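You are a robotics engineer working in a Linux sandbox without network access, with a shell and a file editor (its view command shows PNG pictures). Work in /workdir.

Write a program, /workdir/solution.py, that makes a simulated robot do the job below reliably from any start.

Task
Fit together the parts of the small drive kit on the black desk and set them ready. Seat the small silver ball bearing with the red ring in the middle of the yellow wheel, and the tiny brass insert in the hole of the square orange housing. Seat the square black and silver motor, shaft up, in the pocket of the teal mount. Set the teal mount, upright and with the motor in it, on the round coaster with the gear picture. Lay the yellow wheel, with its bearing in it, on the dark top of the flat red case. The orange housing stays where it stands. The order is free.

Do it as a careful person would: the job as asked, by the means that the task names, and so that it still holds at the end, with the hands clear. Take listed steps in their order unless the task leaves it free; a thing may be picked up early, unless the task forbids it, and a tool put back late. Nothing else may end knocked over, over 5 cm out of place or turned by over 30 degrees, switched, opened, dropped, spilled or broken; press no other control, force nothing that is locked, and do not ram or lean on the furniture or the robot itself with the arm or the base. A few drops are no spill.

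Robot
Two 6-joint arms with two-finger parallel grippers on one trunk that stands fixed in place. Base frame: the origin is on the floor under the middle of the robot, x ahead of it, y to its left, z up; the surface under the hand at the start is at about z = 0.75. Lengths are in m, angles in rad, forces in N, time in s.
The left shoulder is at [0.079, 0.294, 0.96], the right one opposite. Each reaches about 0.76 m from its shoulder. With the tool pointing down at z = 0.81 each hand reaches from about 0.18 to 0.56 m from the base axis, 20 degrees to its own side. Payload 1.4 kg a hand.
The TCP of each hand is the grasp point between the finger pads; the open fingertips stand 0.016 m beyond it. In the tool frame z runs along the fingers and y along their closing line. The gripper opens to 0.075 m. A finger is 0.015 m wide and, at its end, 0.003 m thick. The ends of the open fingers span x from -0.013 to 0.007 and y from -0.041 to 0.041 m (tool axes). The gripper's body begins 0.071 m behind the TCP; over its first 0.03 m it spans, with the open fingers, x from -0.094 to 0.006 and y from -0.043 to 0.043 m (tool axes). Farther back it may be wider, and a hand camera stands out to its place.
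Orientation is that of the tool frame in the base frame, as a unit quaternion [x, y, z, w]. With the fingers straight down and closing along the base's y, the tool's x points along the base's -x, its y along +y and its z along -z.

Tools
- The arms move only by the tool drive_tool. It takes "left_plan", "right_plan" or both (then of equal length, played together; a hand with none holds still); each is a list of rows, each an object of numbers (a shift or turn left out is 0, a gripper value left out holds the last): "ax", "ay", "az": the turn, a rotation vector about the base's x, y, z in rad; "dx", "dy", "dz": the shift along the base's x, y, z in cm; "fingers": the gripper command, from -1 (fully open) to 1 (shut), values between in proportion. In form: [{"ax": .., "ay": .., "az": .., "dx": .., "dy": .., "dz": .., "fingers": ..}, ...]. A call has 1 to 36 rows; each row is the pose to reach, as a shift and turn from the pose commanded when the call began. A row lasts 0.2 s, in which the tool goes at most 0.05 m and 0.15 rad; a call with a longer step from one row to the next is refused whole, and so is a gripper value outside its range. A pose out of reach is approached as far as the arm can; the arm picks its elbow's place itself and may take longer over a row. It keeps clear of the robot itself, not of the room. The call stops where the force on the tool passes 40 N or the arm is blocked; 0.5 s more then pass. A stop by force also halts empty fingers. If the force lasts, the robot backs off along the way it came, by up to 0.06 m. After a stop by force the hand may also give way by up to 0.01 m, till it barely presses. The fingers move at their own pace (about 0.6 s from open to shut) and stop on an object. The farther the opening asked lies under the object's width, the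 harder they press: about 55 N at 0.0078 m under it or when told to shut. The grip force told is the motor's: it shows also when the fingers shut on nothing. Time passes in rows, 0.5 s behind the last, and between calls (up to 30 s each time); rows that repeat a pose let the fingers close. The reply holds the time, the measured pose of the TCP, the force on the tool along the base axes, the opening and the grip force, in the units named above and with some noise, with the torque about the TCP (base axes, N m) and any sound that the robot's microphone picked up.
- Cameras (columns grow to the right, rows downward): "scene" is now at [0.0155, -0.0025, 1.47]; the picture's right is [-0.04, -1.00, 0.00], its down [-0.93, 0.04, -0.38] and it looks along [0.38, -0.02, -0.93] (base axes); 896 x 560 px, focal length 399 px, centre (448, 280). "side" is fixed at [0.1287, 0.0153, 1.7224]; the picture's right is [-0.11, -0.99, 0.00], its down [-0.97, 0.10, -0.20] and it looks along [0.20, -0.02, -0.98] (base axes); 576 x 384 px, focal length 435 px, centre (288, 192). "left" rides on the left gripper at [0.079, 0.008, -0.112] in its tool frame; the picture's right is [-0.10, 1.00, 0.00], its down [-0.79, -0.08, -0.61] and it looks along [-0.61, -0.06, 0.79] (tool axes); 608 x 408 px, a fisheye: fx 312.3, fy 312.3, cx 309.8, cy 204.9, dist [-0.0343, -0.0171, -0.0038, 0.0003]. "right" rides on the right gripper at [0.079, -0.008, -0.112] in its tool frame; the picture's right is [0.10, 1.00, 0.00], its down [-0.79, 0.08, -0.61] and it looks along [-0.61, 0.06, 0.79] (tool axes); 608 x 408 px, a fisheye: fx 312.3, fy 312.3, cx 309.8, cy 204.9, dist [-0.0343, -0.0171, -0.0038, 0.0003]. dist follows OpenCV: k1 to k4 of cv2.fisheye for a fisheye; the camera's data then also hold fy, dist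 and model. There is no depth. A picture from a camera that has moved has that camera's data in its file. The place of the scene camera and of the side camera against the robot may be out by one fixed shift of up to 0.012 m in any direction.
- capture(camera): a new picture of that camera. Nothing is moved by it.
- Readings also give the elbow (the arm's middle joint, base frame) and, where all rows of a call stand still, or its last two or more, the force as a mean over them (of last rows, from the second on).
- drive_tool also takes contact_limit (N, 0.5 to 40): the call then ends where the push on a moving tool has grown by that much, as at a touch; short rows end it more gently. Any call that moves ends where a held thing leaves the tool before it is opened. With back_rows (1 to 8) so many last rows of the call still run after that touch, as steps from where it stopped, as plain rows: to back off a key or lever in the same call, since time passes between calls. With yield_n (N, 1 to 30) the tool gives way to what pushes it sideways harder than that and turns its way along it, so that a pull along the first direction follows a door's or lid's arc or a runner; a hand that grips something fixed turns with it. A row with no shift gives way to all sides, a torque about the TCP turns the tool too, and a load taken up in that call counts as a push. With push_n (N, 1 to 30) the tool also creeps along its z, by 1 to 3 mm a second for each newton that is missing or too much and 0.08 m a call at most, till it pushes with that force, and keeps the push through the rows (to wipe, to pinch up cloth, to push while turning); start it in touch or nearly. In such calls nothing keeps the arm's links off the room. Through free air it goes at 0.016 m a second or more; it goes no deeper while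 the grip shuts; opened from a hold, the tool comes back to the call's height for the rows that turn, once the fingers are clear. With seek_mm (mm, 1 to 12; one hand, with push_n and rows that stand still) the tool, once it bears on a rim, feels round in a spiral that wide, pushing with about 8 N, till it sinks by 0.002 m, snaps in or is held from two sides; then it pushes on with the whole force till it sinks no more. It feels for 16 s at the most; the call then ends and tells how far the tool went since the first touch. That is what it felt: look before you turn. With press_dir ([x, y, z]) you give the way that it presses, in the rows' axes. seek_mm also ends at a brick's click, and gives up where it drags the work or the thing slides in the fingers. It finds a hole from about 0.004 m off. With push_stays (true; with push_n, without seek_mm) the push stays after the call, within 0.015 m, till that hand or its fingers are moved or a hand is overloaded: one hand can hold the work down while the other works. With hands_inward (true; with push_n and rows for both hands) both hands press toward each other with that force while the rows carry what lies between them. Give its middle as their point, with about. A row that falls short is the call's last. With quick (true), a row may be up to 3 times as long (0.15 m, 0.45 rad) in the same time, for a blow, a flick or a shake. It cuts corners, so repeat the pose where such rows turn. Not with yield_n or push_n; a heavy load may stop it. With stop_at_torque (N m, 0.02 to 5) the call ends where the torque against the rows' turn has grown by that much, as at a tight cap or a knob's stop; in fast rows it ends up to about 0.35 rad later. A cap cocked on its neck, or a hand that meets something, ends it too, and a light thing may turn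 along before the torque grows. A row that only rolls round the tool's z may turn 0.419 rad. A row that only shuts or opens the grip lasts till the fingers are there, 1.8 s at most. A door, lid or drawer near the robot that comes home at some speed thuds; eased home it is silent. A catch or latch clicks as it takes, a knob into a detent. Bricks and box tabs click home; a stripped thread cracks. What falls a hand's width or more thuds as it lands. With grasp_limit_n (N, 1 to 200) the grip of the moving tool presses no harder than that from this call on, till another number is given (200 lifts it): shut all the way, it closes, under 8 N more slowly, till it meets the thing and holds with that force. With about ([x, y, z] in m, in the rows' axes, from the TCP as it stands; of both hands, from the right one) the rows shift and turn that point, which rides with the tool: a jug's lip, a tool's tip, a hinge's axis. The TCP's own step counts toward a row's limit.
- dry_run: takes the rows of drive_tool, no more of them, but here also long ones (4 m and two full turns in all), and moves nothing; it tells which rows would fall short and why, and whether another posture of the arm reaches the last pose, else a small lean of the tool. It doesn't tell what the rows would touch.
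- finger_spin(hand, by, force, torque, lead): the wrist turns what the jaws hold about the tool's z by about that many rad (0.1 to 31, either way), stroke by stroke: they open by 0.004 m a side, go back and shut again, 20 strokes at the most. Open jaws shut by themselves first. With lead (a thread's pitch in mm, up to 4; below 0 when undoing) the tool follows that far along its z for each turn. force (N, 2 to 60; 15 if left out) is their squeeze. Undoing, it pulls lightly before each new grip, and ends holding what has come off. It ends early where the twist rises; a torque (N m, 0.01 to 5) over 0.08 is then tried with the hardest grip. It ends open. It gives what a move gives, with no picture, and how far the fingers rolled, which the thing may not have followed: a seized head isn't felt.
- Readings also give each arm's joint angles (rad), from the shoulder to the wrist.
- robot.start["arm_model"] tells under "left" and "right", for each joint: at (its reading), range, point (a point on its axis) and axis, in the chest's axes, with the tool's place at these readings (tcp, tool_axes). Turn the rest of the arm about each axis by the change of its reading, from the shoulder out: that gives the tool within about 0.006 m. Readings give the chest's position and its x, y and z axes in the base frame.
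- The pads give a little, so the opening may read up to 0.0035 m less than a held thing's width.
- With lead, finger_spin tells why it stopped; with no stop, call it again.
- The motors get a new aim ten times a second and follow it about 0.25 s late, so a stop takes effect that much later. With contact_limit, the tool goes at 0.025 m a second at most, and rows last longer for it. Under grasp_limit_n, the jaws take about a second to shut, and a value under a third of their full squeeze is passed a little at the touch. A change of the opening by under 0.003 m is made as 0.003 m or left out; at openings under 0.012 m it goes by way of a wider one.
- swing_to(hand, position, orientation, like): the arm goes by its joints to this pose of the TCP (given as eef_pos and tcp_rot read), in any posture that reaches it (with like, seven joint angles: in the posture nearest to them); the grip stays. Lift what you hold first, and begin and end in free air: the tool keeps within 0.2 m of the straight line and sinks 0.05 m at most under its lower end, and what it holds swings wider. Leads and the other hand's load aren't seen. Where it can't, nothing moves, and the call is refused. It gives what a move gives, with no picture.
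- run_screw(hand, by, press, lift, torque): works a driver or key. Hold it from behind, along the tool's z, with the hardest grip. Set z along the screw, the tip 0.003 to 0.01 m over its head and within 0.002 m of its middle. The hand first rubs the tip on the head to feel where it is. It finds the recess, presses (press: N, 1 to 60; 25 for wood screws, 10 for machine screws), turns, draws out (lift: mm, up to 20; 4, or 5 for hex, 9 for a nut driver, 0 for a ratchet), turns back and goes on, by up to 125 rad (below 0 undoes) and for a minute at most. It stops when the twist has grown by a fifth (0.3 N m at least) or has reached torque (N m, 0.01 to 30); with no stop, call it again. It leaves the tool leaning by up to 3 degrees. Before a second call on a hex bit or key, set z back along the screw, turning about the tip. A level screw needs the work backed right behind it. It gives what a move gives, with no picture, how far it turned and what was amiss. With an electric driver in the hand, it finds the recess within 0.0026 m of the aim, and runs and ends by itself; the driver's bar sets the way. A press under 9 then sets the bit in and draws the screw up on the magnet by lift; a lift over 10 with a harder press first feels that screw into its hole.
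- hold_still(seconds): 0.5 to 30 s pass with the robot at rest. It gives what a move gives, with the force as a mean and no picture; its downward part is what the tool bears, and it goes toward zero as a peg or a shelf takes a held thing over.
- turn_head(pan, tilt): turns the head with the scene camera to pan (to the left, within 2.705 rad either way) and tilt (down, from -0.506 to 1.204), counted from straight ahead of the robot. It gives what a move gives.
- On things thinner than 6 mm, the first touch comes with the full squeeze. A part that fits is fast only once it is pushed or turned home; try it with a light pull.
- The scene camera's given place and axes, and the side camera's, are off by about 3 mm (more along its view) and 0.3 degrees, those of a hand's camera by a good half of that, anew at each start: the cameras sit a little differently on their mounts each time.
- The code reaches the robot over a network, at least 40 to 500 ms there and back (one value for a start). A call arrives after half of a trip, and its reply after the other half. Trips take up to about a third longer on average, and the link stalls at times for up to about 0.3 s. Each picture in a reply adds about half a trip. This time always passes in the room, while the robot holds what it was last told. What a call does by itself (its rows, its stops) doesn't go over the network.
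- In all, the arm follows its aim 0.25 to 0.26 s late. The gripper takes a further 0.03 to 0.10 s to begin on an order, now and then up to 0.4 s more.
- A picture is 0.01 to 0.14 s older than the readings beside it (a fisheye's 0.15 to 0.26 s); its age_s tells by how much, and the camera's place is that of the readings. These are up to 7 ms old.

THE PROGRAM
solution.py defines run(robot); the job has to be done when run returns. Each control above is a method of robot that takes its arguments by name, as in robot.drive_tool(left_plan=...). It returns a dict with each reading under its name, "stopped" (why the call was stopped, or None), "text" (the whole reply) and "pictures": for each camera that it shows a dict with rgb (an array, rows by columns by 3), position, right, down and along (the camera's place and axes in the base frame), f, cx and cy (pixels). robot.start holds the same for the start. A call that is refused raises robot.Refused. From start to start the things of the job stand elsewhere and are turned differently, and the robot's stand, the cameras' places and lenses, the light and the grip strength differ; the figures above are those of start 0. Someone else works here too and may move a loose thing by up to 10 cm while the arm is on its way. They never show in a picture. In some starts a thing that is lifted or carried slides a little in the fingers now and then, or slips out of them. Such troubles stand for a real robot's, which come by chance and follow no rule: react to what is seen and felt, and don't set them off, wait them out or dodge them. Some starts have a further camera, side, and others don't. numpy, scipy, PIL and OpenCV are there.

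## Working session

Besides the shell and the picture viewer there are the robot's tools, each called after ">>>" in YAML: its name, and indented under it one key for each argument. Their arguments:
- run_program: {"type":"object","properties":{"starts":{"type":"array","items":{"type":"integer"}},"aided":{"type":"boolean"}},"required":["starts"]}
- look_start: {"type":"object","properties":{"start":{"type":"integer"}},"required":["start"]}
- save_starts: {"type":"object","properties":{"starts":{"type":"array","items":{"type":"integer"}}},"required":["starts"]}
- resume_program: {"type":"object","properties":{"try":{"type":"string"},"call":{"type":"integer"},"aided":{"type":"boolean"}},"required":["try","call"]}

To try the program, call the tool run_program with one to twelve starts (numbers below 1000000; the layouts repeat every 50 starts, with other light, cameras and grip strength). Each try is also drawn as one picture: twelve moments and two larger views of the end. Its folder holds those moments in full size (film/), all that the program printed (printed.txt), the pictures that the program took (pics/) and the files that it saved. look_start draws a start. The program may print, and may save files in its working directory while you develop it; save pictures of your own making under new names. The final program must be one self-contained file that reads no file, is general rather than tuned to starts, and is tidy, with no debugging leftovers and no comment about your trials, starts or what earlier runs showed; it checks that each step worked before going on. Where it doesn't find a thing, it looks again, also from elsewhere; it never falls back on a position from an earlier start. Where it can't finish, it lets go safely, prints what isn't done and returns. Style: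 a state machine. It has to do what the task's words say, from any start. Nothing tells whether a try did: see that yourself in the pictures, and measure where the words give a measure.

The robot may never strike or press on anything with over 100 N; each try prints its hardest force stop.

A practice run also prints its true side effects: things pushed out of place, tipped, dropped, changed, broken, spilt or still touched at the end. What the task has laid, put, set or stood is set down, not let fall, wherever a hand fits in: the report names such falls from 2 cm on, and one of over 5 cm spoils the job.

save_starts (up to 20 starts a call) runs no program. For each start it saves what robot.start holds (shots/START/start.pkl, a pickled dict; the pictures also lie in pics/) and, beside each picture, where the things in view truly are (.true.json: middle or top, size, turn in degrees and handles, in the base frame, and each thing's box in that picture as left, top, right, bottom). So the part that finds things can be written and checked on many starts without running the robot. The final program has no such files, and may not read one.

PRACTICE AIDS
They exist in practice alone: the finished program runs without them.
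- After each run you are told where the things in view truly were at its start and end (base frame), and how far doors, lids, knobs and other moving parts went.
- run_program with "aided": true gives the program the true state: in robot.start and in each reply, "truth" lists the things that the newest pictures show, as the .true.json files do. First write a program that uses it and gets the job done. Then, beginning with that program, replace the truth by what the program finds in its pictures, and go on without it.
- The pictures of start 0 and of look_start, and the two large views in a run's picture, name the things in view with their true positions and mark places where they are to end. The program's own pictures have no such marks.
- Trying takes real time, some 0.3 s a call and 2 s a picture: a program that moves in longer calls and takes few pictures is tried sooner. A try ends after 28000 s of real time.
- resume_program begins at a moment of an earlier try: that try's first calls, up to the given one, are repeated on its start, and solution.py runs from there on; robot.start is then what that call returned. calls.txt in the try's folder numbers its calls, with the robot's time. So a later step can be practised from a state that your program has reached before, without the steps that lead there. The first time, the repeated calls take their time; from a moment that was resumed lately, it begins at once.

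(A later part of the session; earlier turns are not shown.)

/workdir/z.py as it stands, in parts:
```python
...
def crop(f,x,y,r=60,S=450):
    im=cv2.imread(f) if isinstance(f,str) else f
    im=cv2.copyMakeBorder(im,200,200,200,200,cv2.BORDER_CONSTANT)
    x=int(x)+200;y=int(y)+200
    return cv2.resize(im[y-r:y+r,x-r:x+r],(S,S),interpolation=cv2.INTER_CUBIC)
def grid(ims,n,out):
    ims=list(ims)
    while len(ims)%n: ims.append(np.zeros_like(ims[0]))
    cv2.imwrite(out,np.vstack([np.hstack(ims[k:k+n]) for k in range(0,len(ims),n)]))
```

>>> run_program:
  starts: [3,5,10,16,23,29]
  aided: true

```text
start 3: the program ran to its end; ended at 94 s after 77 calls; force stops 0; side effects: none; picture: runs/005_start3/film.png
truly, at the start (base frame, m): ball bearing middle [0.398, 0.228, 0.753], turned -125.0 degrees; idler wheel middle [0.265, 0.12, 0.758], turned -179.0 degrees; threaded insert middle [0.412, 0.072, 0.754], turned 157.0 degrees; sensor housing middle [0.344, 0.12, 0.762], turned 73.0 degrees; stepper motor middle [0.348, -0.175, 0.78], turned -79.0 degrees; motor mount middle [0.304, -0.016, 0.762], turned 172.0 degrees; coaster middle [0.45, -0.041, 0.754], turned 68.0 degrees; memory card case middle [0.539, 0.186, 0.76], turned -170.0 degrees; mouse mat middle [0.432, 0.47, 0.751], turned -48.0 degrees; marker pen middle [0.678, 0.127, 0.845], turned 0.0 degrees; moon lamp middle [0.685, -0.085, 0.893], turned -60.0 degrees; marker pen middle [0.678, 0.093, 0.835], turned 0.0 degrees; computer mouse middle [0.47, 0.51, 0.771], turned -40.0 degrees
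truly, at the end (base frame, m): ball bearing middle [0.398, 0.228, 0.753], turned -125.0 degrees; idler wheel middle [0.265, 0.12, 0.758], turned -179.0 degrees; threaded insert middle [0.412, 0.072, 0.754], turned 157.0 degrees; sensor housing middle [0.344, 0.12, 0.762], turned 73.0 degrees; stepper motor middle [0.348, -0.175, 0.78], turned -79.0 degrees; motor mount middle [0.304, -0.016, 0.762], turned 172.0 degrees; coaster middle [0.45, -0.041, 0.754], turned 68.0 degrees; memory card case middle [0.539, 0.186, 0.76], turned -170.0 degrees; mouse mat middle [0.432, 0.47, 0.751], turned -48.0 degrees; computer mouse middle [0.47, 0.51, 0.771], turned -40.0 degrees; small printer print head middle [0.51, -0.455, 0.778], slid to 0.0 (shut -0.135, open 0.005); small printer arm middle [0.531, -0.46, 0.777], slid to -0.0003 (shut -0.112, open 0.08); round sign middle [0.45, -0.385, 0.626], turned -90.0 degrees; wide monitor power button middle [0.597, 0.621, 0.924], slid to -0.0 (shut 0.0, open 0.002); small printer bed middle [0.454, -0.385, 0.619], slid to -0.0 (shut -0.01, open 0.12); small printer start button middle [0.41, -0.498, 0.604], slid to -0.0 (shut 0.0, open 0.002)
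truly, parts that move: small printer print head slides from -135 (shut) to 5 (open) mm: 0 at the start, 0 to 0 on the way, 0 at the end; small printer arm slides from -112 (shut) to 80 (open) mm: -0.3 at the start, -0.3 to -0.3 on the way, -0.3 at the end; small printer bed slides from -10 (shut) to 120 (open) mm: -0 at the start, -0 to -0 on the way, -0 at the end; small printer start button slides from 0 (shut) to 2 (open) mm: -0 at the start, -0 to -0 on the way, -0 at the end; small printer stop button slides from 0 (shut) to 2 (open) mm: -0 at the start, -0 to -0 on the way, -0 at the end; keyboard enter key slides from 0 (shut) to 2 (open) mm: -0 at the start, -0 to -0 on the way, -0 at the end; wide monitor power button slides from 0 (shut) to 2 (open) mm: -0 at the start, -0 to -0 on the way, -0 at the end; upright monitor power button slides from 0 (shut) to 2 (open) mm: -0 at the start, -0 to -0 on the way, -0 at the end

start 5: the program ran to its end; ended at 104 s after 75 calls; force stops 0; side effects: none; picture: runs/005_start5/film.png
truly, at the start (base frame, m): ball bearing middle [0.488, 0.166, 0.753], turned -82.0 degrees; idler wheel middle [0.416, 0.115, 0.758], turned 45.0 degrees; threaded insert middle [0.506, 0.123, 0.754], turned 58.0 degrees; sensor housing middle [0.496, -0.041, 0.762], turned -7.0 degrees; stepper motor middle [0.365, -0.163, 0.78], turned -171.0 degrees; motor mount middle [0.399, -0.011, 0.762], turned 176.0 degrees; coaster middle [0.6, -0.02, 0.754], turned 0.0 degrees; memory card case middle [0.621, 0.128, 0.76], turned 73.0 degrees; mouse mat middle [0.532, 0.42, 0.751], turned -48.0 degrees; computer mouse middle [0.57, 0.46, 0.771], turned -40.0 degrees
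truly, at the end (base frame, m): ball bearing middle [0.488, 0.166, 0.753], turned -82.0 degrees; idler wheel middle [0.416, 0.115, 0.758], turned 45.0 degrees; threaded insert middle [0.565, 0.117, 0.754], turned 58.0 degrees; sensor housing middle [0.496, -0.041, 0.762], turned -7.0 degrees; stepper motor middle [0.365, -0.163, 0.78], turned -171.0 degrees; motor mount middle [0.399, -0.011, 0.762], turned 176.0 degrees; coaster middle [0.6, -0.02, 0.754], turned 0.0 degrees; memory card case middle [0.621, 0.128, 0.76], turned 73.0 degrees; mouse mat middle [0.532, 0.42, 0.751], turned -48.0 degrees; keyboard enter key middle [0.342, 0.708, 0.772], slid to -0.0 (shut 0.0, open 0.002); computer mouse middle [0.57, 0.46, 0.771], turned -40.0 degrees; keyboard middle [0.272, 0.76, 0.762], turned -41.0 degrees; keyboard space key middle [0.2, 0.769, 0.772], slid to -0.0 (shut 0.0, open 0.002); small printer print head middle [0.61, -0.505, 0.778], slid to 0.0 (shut -0.135, open 0.005); small printer arm middle [0.631, -0.51, 0.777], slid to -0.0003 (shut -0.112, open 0.08)
truly, parts that move: small printer print head slides from -135 (shut) to 5 (open) mm: 0 at the start, 0 to 0 on the way, 0 at the end; small printer arm slides from -112 (shut) to 80 (open) mm: -0.3 at the start, -0.3 to -0.3 on the way, -0.3 at the end; keyboard enter key slides from 0 (shut) to 2 (open) mm: -0 at the start, -0 to -0 on the way, -0 at the end; keyboard escape key slides from 0 (shut) to 2 (open) mm: -0 at the start, -0 to -0 on the way, -0 at the end; keyboard space key slides from 0 (shut) to 2 (open) mm: -0 at the start, -0 to -0 on the way, -0 at the end; upright monitor power button slides from 0 (shut) to 2 (open) mm: -0 at the start, -0 to -0 on the way, -0 at the end; moon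 lamp power button slides from 0 (shut) to 2 (open) mm: -0 at the start, -0 to -0 on the way, -0 at the end; small printer bed slides from -10 (shut) to 120 (open) mm: -0 at the start, -0 to -0 on the way, -0 at the end
unreachable right [ 0.60821336 -0.03535372  0.9       ]

start 10: the program ran to its end; ended at 87 s after 77 calls; force stops 0; side effects: none; picture: runs/005_start10/film.png
truly, at the start (base frame, m): ball bearing middle [0.439, 0.159, 0.753], turned 109.0 degrees; idler wheel middle [0.333, 0.166, 0.758], turned 49.0 degrees; threaded insert middle [0.44, 0.01, 0.754], turned -68.0 degrees; sensor housing middle [0.447, 0.094, 0.762], turned -85.0 degrees; stepper motor middle [0.446, -0.138, 0.78], turned -125.0 degrees; motor mount middle [0.335, -0.047, 0.762], turned -59.0 degrees; coaster middle [0.517, -0.028, 0.754], turned -85.0 degrees; memory card case middle [0.579, 0.11, 0.76], turned -164.0 degrees; mouse mat middle [0.482, 0.42, 0.751], turned -48.0 degrees; computer mouse middle [0.52, 0.46, 0.771], turned -40.0 degrees; moon lamp middle [0.735, -0.135, 0.893], turned -60.0 degrees; marker pen middle [0.728, 0.077, 0.845], turned 0.0 degrees; marker pen middle [0.728, 0.043, 0.835], turned 0.0 degrees
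truly, at the end (base frame, m): ball bearing middle [0.439, 0.159, 0.753], turned 109.0 degrees; idler wheel middle [0.333, 0.166, 0.758], turned 49.0 degrees; threaded insert middle [0.44, 0.01, 0.754], turned -68.0 degrees; sensor housing middle [0.447, 0.094, 0.762], turned -85.0 degrees; stepper motor middle [0.446, -0.138, 0.78], turned -125.0 degrees; motor mount middle [0.335, -0.047, 0.762], turned -59.0 degrees; coaster middle [0.517, -0.028, 0.754], turned -85.0 degrees; memory card case middle [0.579, 0.11, 0.76], turned -164.0 degrees; mouse mat middle [0.482, 0.42, 0.751], turned -48.0 degrees; computer mouse middle [0.52, 0.46, 0.771], turned -40.0 degrees; keyboard enter key middle [0.292, 0.708, 0.772], slid to -0.0 (shut 0.0, open 0.002); small printer print head middle [0.56, -0.505, 0.778], slid to 0.0 (shut -0.135, open 0.005); keyboard escape key middle [0.318, 0.738, 0.772], slid to -0.0 (shut 0.0, open 0.002); small printer arm middle [0.581, -0.51, 0.777], slid to -0.0003 (shut -0.112, open 0.08); keyboard middle [0.222, 0.76, 0.762], turned -41.0 degrees; wide monitor power button middle [0.647, 0.571, 0.924], slid to -0.0 (shut 0.0, open 0.002)
truly, parts that move: small printer print head slides from -135 (shut) to 5 (open) mm: 0 at the start, 0 to 0 on the way, 0 at the end; small printer arm slides from -112 (shut) to 80 (open) mm: -0.3 at the start, -0.3 to -0.3 on the way, -0.3 at the end; small printer bed slides from -10 (shut) to 120 (open) mm: -0 at the start, -0 to -0 on the way, -0 at the end; keyboard enter key slides from 0 (shut) to 2 (open) mm: -0 at the start, -0 to -0 on the way, -0 at the end; keyboard escape key slides from 0 (shut) to 2 (open) mm: -0 at the start, -0 to -0 on the way, -0 at the end; keyboard space key slides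 from 0 (shut) to 2 (open) mm: -0 at the start, -0 to -0 on the way, -0 at the end; wide monitor power button slides from 0 (shut) to 2 (open) mm: -0 at the start, -0 to -0 on the way, -0 at the end; upright monitor power button slides from 0 (shut) to 2 (open) mm: -0 at the start, -0 to -0 on the way, -0 at the end

start 16: the program ran to its end; ended at 114 s after 77 calls; force stops 0; side effects: none; picture: runs/005_start16/film.png
truly, at the start (base frame, m): ball bearing middle [0.376, 0.058, 0.753], turned -18.0 degrees; idler wheel middle [0.317, 0.154, 0.758], turned -176.0 degrees; threaded insert middle [0.387, 0.185, 0.754], turned -8.0 degrees; sensor housing middle [0.299, 0.058, 0.762], turned -114.0 degrees; stepper motor middle [0.26, -0.186, 0.78], turned 118.0 degrees; motor mount middle [0.353, -0.043, 0.762], turned 52.0 degrees; coaster middle [0.5, -0.02, 0.754], turned 0.0 degrees; memory card case middle [0.544, 0.143, 0.76], turned -154.0 degrees; mouse mat middle [0.432, 0.42, 0.751], turned -48.0 degrees; computer mouse middle [0.47, 0.46, 0.771], turned -40.0 degrees; moon lamp middle [0.685, -0.135, 0.893], turned -60.0 degrees; marker pen middle [0.678, 0.077, 0.845], turned 0.0 degrees; marker pen middle [0.678, 0.043, 0.835], turned 0.0 degrees; marker pen middle [0.712, 0.077, 0.85], turned 0.0 degrees; pen cup middle [0.695, 0.06, 0.802], turned 0.0 degrees; marker pen middle [0.712, 0.043, 0.84], turned 0.0 degrees
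truly, at the end (base frame, m): ball bearing middle [0.431, 0.043, 0.753], turned -16.0 degrees; idler wheel middle [0.317, 0.154, 0.758], turned -176.0 degrees; threaded insert middle [0.387, 0.185, 0.754], turned -8.0 degrees; sensor housing middle [0.299, 0.058, 0.762], turned -114.0 degrees; stepper motor middle [0.26, -0.186, 0.78], turned 118.0 degrees; motor mount middle [0.353, -0.043, 0.762], turned 52.0 degrees; coaster middle [0.5, -0.02, 0.754], turned 0.0 degrees; memory card case middle [0.544, 0.143, 0.76], turned -154.0 degrees; mouse mat middle [0.432, 0.42, 0.751], turned -48.0 degrees; computer mouse middle [0.47, 0.46, 0.771], turned -40.0 degrees; small printer print head middle [0.51, -0.505, 0.778], slid to 0.0 (shut -0.135, open 0.005); keyboard enter key middle [0.242, 0.708, 0.772], slid to -0.0 (shut 0.0, open 0.002); small printer arm middle [0.531, -0.51, 0.777], slid to -0.0003 (shut -0.112, open 0.08); keyboard escape key middle [0.268, 0.738, 0.772], slid to -0.0 (shut 0.0, open 0.002); wide monitor power button middle [0.597, 0.571, 0.924], slid to -0.0 (shut 0.0, open 0.002); round sign middle [0.45, -0.435, 0.626], turned -90.0 degrees
truly, parts that move: small printer print head slides from -135 (shut) to 5 (open) mm: 0 at the start, 0 to 0 on the way, 0 at the end; small printer arm slides from -112 (shut) to 80 (open) mm: -0.3 at the start, -0.3 to -0.3 on the way, -0.3 at the end; wide monitor power button slides from 0 (shut) to 2 (open) mm: -0 at the start, -0 to -0 on the way, -0 at the end; small printer bed slides from -10 (shut) to 120 (open) mm: -0 at the start, -0 to -0 on the way, -0 at the end; keyboard enter key slides from 0 (shut) to 2 (open) mm: -0 at the start, -0 to -0 on the way, -0 at the end; keyboard escape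 key slides from 0 (shut) to 2 (open) mm: -0 at the start, -0 to -0 on the way, -0 at the end; moon lamp power button slides from 0 (shut) to 2 (open) mm: -0 at the start, -0 to -0 on the way, -0 at the end; upright monitor power button slides from 0 (shut) to 2 (open) mm: -0 at the start, -0 to -0 on the way, -0 at the end

start 23: the program ran to its end; ended at 92 s after 77 calls; force stops 0; side effects: none; picture: runs/005_start23/film.png
truly, at the start (base frame, m): ball bearing middle [0.441, 0.108, 0.753], turned 158.0 degrees; idler wheel middle [0.345, 0.112, 0.758], turned -30.0 degrees; threaded insert middle [0.47, 0.05, 0.754], turned 49.0 degrees; sensor housing middle [0.345, 0.023, 0.762], turned 170.0 degrees; stepper motor middle [0.398, -0.151, 0.78], turned -78.0 degrees; motor mount middle [0.373, -0.071, 0.762], turned 160.0 degrees; coaster middle [0.55, -0.07, 0.754], turned 0.0 degrees; memory card case middle [0.568, 0.061, 0.76], turned 138.0 degrees; mouse mat middle [0.482, 0.37, 0.751], turned -48.0 degrees; computer mouse middle [0.52, 0.41, 0.771], turned -40.0 degrees; moon lamp middle [0.735, -0.185, 0.893], turned -60.0 degrees; marker pen middle [0.728, -0.007, 0.835], turned 0.0 degrees
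truly, at the end (base frame, m): ball bearing middle [0.441, 0.108, 0.753], turned 158.0 degrees; idler wheel middle [0.345, 0.112, 0.758], turned -30.0 degrees; threaded insert middle [0.47, 0.05, 0.754], turned 49.0 degrees; sensor housing middle [0.345, 0.023, 0.762], turned 170.0 degrees; stepper motor middle [0.398, -0.151, 0.78], turned -78.0 degrees; motor mount middle [0.373, -0.071, 0.762], turned 160.0 degrees; coaster middle [0.55, -0.07, 0.754], turned 0.0 degrees; memory card case middle [0.568, 0.061, 0.76], turned 138.0 degrees; keyboard enter key middle [0.292, 0.658, 0.772], slid to -0.0 (shut 0.0, open 0.002); mouse mat middle [0.482, 0.37, 0.751], turned -48.0 degrees; computer mouse middle [0.52, 0.41, 0.771], turned -40.0 degrees; keyboard escape key middle [0.318, 0.688, 0.772], slid to -0.0 (shut 0.0, open 0.002); keyboard middle [0.222, 0.71, 0.762], turned -41.0 degrees; small printer print head middle [0.56, -0.555, 0.778], slid to 0.0 (shut -0.135, open 0.005); wide monitor power button middle [0.647, 0.521, 0.924], slid to -0.0 (shut 0.0, open 0.002); small printer arm middle [0.581, -0.56, 0.777], slid to -0.0003 (shut -0.112, open 0.08)
truly, parts that move: small printer print head slides from -135 (shut) to 5 (open) mm: 0 at the start, 0 to 0 on the way, 0 at the end; small printer arm slides from -112 (shut) to 80 (open) mm: -0.3 at the start, -0.3 to -0.3 on the way, -0.3 at the end; small printer bed slides from -10 (shut) to 120 (open) mm: -0 at the start, -0 to -0 on the way, -0 at the end; keyboard enter key slides from 0 (shut) to 2 (open) mm: -0 at the start, -0 to -0 on the way, -0 at the end; keyboard escape key slides from 0 (shut) to 2 (open) mm: -0 at the start, -0 to -0 on the way, -0 at the end; keyboard space key slides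 from 0 (shut) to 2 (open) mm: -0 at the start, -0 to -0 on the way, -0 at the end; wide monitor power button slides from 0 (shut) to 2 (open) mm: -0 at the start, -0 to -0 on the way, -0 at the end; upright monitor power button slides from 0 (shut) to 2 (open) mm: -0 at the start, -0 to -0 on the way, -0 at the end

start 29: the program ran to its end; ended at 90 s after 77 calls; force stops 0; side effects: none; picture: runs/005_start29/film.png
truly, at the start (base frame, m): ball bearing middle [0.455, 0.105, 0.753], turned 86.0 degrees; idler wheel middle [0.313, 0.171, 0.758], turned 132.0 degrees; threaded insert middle [0.45, 0.042, 0.754], turned 89.0 degrees; sensor housing middle [0.393, 0.09, 0.762], turned -142.0 degrees; stepper motor middle [0.374, -0.193, 0.78], turned 67.0 degrees; motor mount middle [0.345, -0.04, 0.762], turned 134.0 degrees; coaster middle [0.474, -0.074, 0.754], turned -77.0 degrees; memory card case middle [0.58, 0.108, 0.76], turned 112.0 degrees; mouse mat middle [0.482, 0.42, 0.751], turned -48.0 degrees; computer mouse middle [0.52, 0.46, 0.771], turned -40.0 degrees; marker pen middle [0.728, 0.077, 0.845], turned 0.0 degrees; marker pen middle [0.728, 0.043, 0.835], turned 0.0 degrees; moon lamp middle [0.735, -0.135, 0.893], turned -60.0 degrees; marker pen middle [0.762, 0.077, 0.85], turned 0.0 degrees; pen cup middle [0.745, 0.06, 0.802], turned 0.0 degrees
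truly, at the end (base frame, m): ball bearing middle [0.455, 0.105, 0.753], turned 86.0 degrees; idler wheel middle [0.313, 0.171, 0.758], turned 132.0 degrees; threaded insert middle [0.514, 0.117, 0.754], turned 89.0 degrees; sensor housing middle [0.393, 0.09, 0.762], turned -142.0 degrees; stepper motor middle [0.374, -0.193, 0.78], turned 67.0 degrees; motor mount middle [0.345, -0.04, 0.762], turned 134.0 degrees; coaster middle [0.474, -0.074, 0.754], turned -77.0 degrees; memory card case middle [0.58, 0.108, 0.76], turned 112.0 degrees; mouse mat middle [0.482, 0.42, 0.751], turned -48.0 degrees; computer mouse middle [0.52, 0.46, 0.771], turned -40.0 degrees; keyboard enter key middle [0.292, 0.708, 0.772], slid to -0.0 (shut 0.0, open 0.002); small printer print head middle [0.56, -0.505, 0.778], slid to 0.0 (shut -0.135, open 0.005); keyboard escape key middle [0.318, 0.738, 0.772], slid to -0.0 (shut 0.0, open 0.002); small printer arm middle [0.581, -0.51, 0.777], slid to -0.0003 (shut -0.112, open 0.08); keyboard middle [0.222, 0.76, 0.762], turned -41.0 degrees; wide monitor power button middle [0.647, 0.571, 0.924], slid to -0.0 (shut 0.0, open 0.002)
truly, parts that move: small printer print head slides from -135 (shut) to 5 (open) mm: 0 at the start, 0 to 0 on the way, 0 at the end; small printer arm slides from -112 (shut) to 80 (open) mm: -0.3 at the start, -0.3 to -0.3 on the way, -0.3 at the end; keyboard enter key slides from 0 (shut) to 2 (open) mm: -0 at the start, -0 to -0 on the way, -0 at the end; keyboard space key slides from 0 (shut) to 2 (open) mm: -0 at the start, -0 to -0 on the way, -0 at the end; wide monitor power button slides from 0 (shut) to 2 (open) mm: -0 at the start, -0 to -0 on the way, -0 at the end; keyboard escape key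 slides from 0 (shut) to 2 (open) mm: -0 at the start, -0 to -0 on the way, -0 at the end; upright monitor power button slides from 0 (shut) to 2 (open) mm: -0 at the start, -0 to -0 on the way, -0 at the end; small printer bed slides from -10 (shut) to 120 (open) mm: -0 at the start, -0 to -0 on the way, -0 at the end
```

```bash
cd /workdir; cat > cam.py <<'E'
import numpy as np, cv2, math
from kin import *
class Camera:
    def __init__(s,pic):
        s.rgb=pic['rgb']; s.h,s.w=s.rgb.shape[:2]
        s.p=np.array(pic['position'],float)
        s.R=Rot.from_matrix(np.array([pic['right'],pic['down'],pic['along']],float).T).as_matrix()
        s.f=np.array([pic['f'],pic.get('fy',pic['f'])]); s.c=np.array([pic['cx'],pic['cy']])-0.5
        s.k=np.array(pic['dist']) if pic.get('model')=='fisheye' else None
    def image(s,C):
        if s.k is None: return C[...,:2]/np.maximum(C[...,2:],1e-3)*s.f+s.c
        r=np.hypot(C[...,0],C[...,1])+1e-12; t=np.minimum(np.arctan2(r,C[...,2]),1.35); u=t*t
        d=t*(1+u*(s.k[0]+u*(s.k[1]+u*(s.k[2]+u*s.k[3]))))
        return C[...,:2]*(d/r)[...,None]*s.f+s.c
    def project(s,X): return s.image((np.asarray(X)-s.p)@s.R)
    def ray(s,uv):
        m=(np.asarray(uv,float)-s.c)/s.f
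        if s.k is None: C=np.concatenate([m,np.ones_like(m[...,:1])],-1)
        else:
            d=np.hypot(m[...,0],m[...,1])+1e-12; t=d.copy()
            for _ in range(8):
                u=np.minimum(t*t,2); t=d/(1+u*(s.k[0]+u*(s.k[1]+u*(s.k[2]+u*s.k[3]))))
            C=np.concatenate([m*(np.sin(t)/d)[...,None],np.cos(t)[...,None]],-1)
        return C@s.R.T
    def on_plane(s,uv,z):
        r=s.ray(uv); return s.p+r*((z-s.p[2])/np.minimum(r[...,2],-1e-3))[...,None]
E
python3 -c "
from cam import *; from z import *; from tr import *; import glob
A=[];B=[];C=[]
for f in sorted(glob.glob('runs/005*/log.pkl')):
    L=pickle.load(open(f,'rb')); T={}
    k=0
    for e in L:
        for t in e['o'].get('truth',[]): T[t['name']]=t
        if e['kind']!='cap': continue
        c=Camera(e['o']['pictures'][e['c']]); im=c.rgb[...,::-1]
        if e['c']=='scene':
            for n in ('stepper motor','threaded insert','ball bearing'):
                u=c.project(T[n]['centre']); A.append(crop(im,*u,25,150))
        if e['tag']=='stepper motor':
            t=[t for t in e['o']['truth'] if t['name']==e['tag']][0]['box']
            B.append(crop(im,(t[0]+t[2])/2,(t[1]+t[3])/2,50,300))
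grid(A,12,'v/a.png'); grid(B,6,'v/b.png')
a=cv2.imread('v/a.png');b=cv2.imread('v/b.png');cv2.imwrite('v/a.png',np.vstack([a,b]))
"
```

```text
Traceback (most recent call last):
  File "<string>", line 15, in <module>
    t=[t for t in e['o']['truth'] if t['name']==e['tag']][0]['box']
      ~~~~~~~~~~~~~~~~~~~~~~~~~~~~~~~~~~~~~~~~~~~~~~~~~~~~~~^^^^^^^
KeyError: 'box'
```

View /workdir/v/a.png

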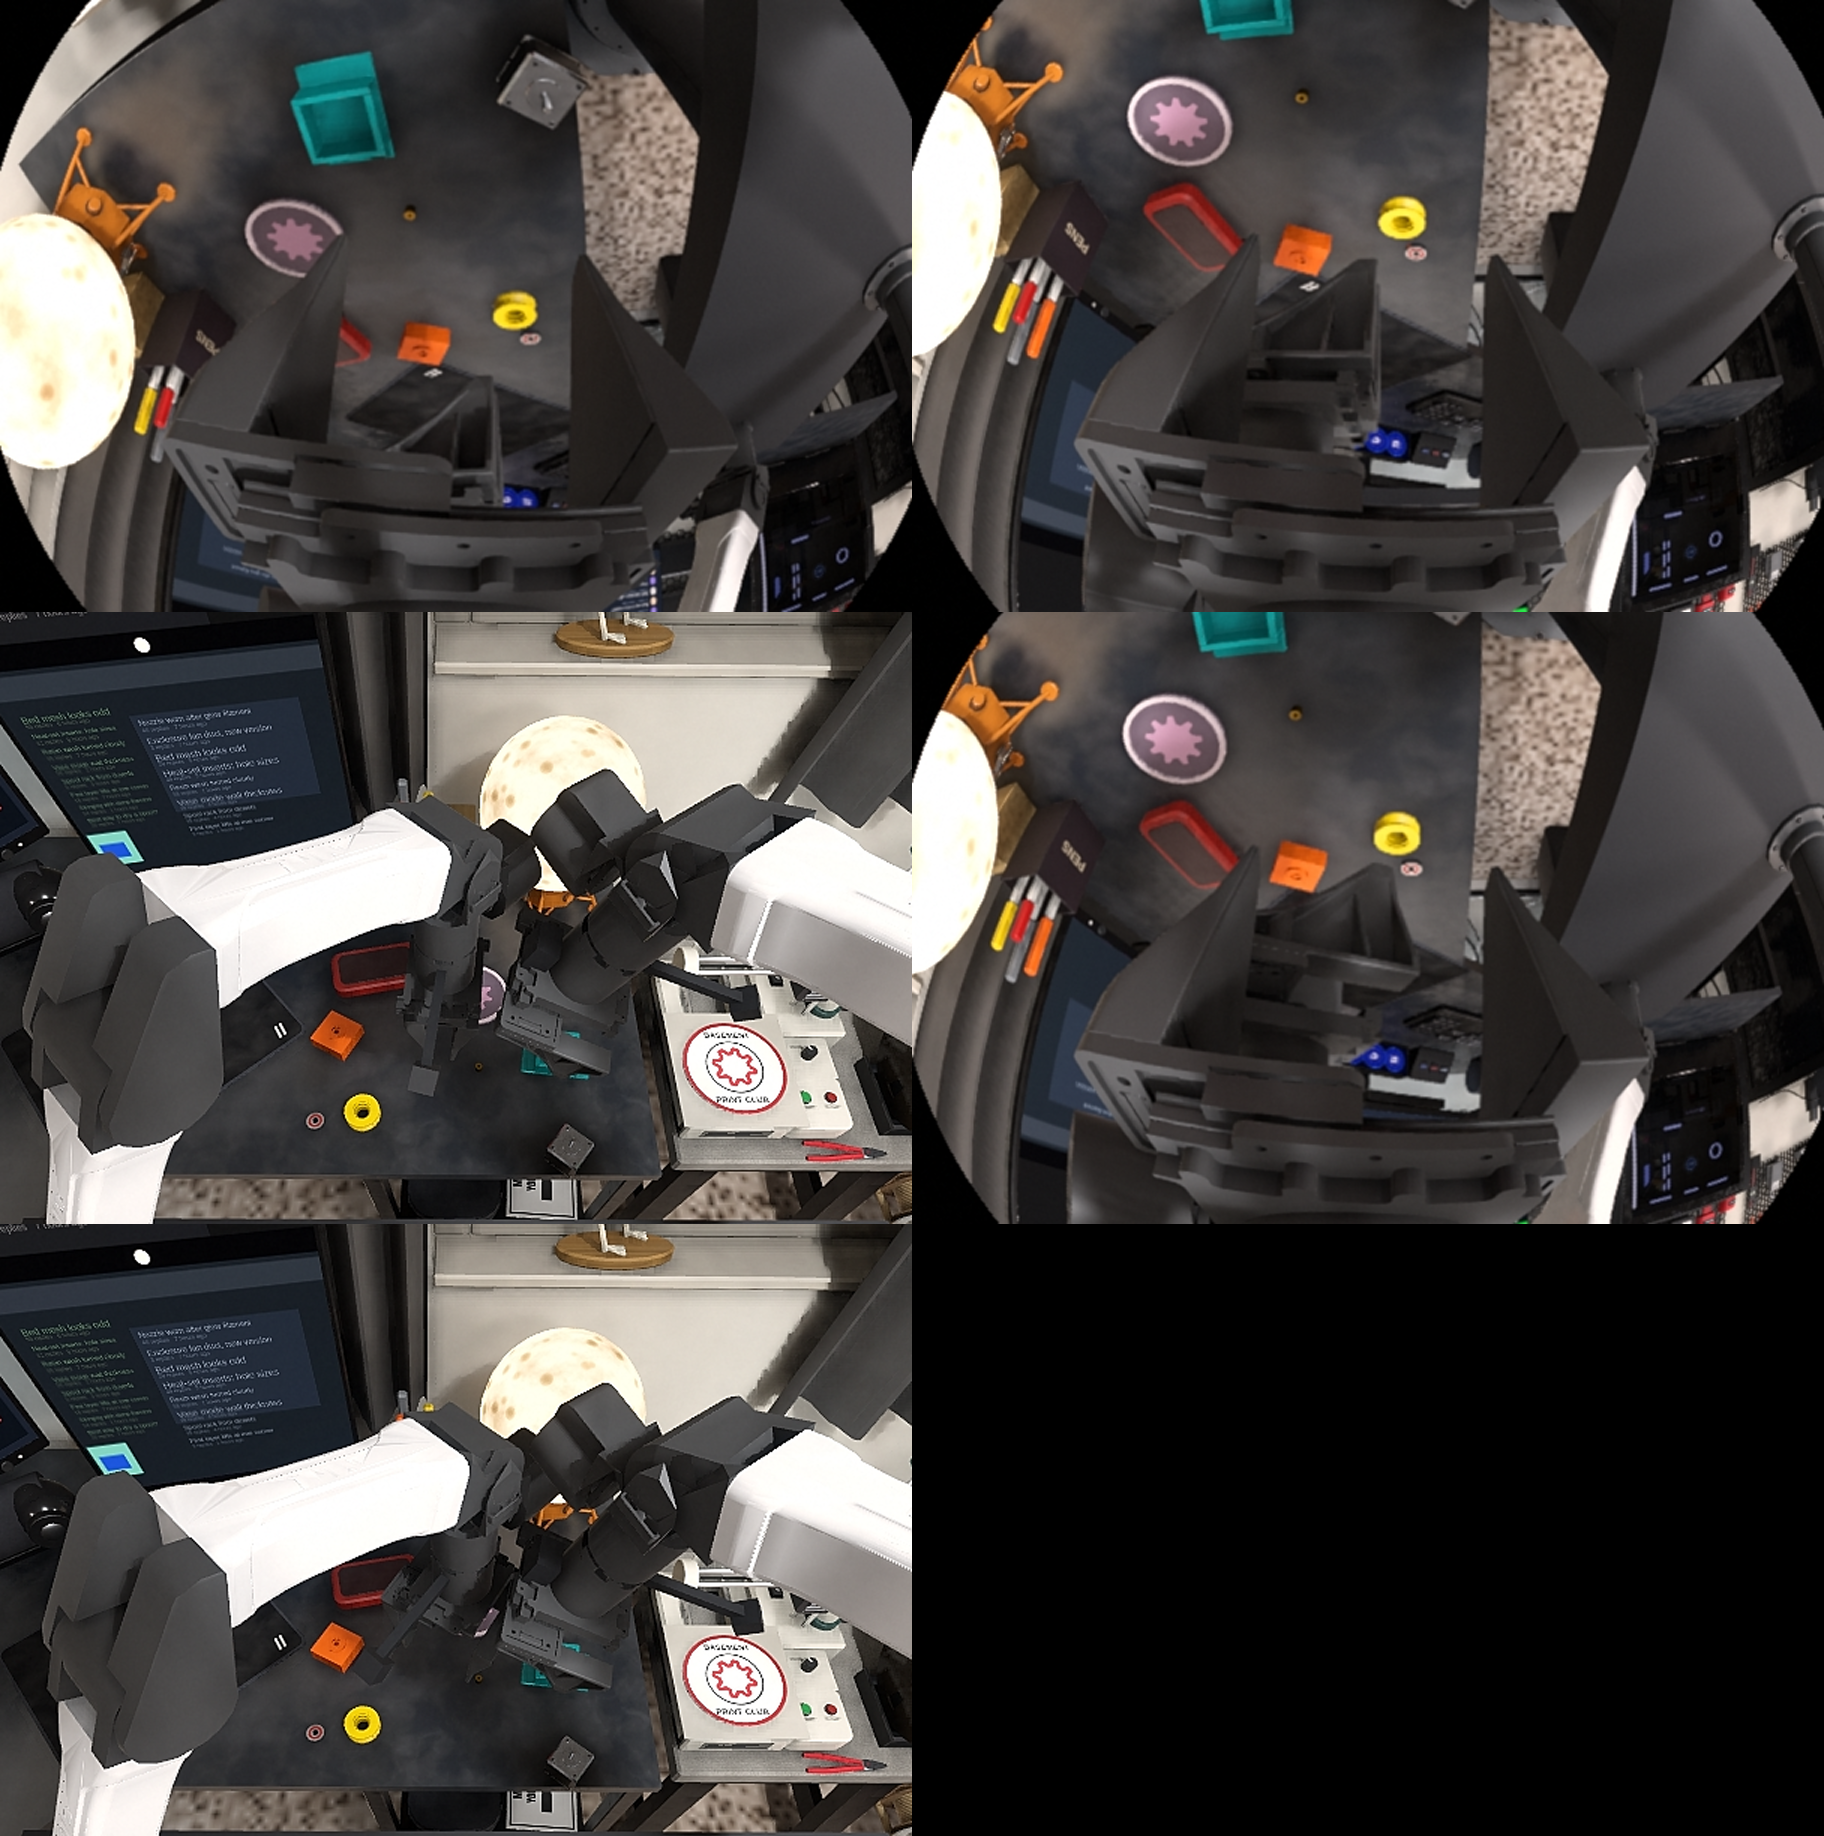

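```bash
cd /workdir; rm v/a.png; python3 -c "
from cam import *; from z import *; from tr import *; import glob
A=[];B=[];C=[]
for f in sorted(glob.glob('runs/005*/log.pkl')):
    L=pickle.load(open(f,'rb')); T={}
    k=0
    for e in L:
        for t in e['o'].get('truth',[]): T[t['name']]=t
        if e['kind']!='cap': continue
        c=Camera(e['o']['pictures'][e['c']]); im=c.rgb[...,::-1]
        if e['c']=='scene':
            for n in ('stepper motor','threaded insert','ball bearing'):
                u=c.project(T[n]['centre']); A.append(crop(im,*u,25,150))
        if e['tag']=='stepper motor':
            k+=1
            if k in (1,2,3): B.append(crop(im,*c.project(T[e['tag']]['centre']),55,300))
grid(A,12,'v/a1.png'); grid(B,6,'v/b.png')
a=cv2.imread('v/a1.png');b=cv2.imread('v/b.png');cv2.imwrite('v/a.png',np.vstack([a,b]))
print([ (k,v) for k,v in e['o']['truth'][0].items()])
"
```

```text
[('name', 'ball bearing'), ('centre', [0.488, 0.166, 0.753]), ('size', [0.022, 0.022, 0.007]), ('yaw', -82.0), ('tilt', 0), ('foot_top_z', [0.75, 0.757])]
```

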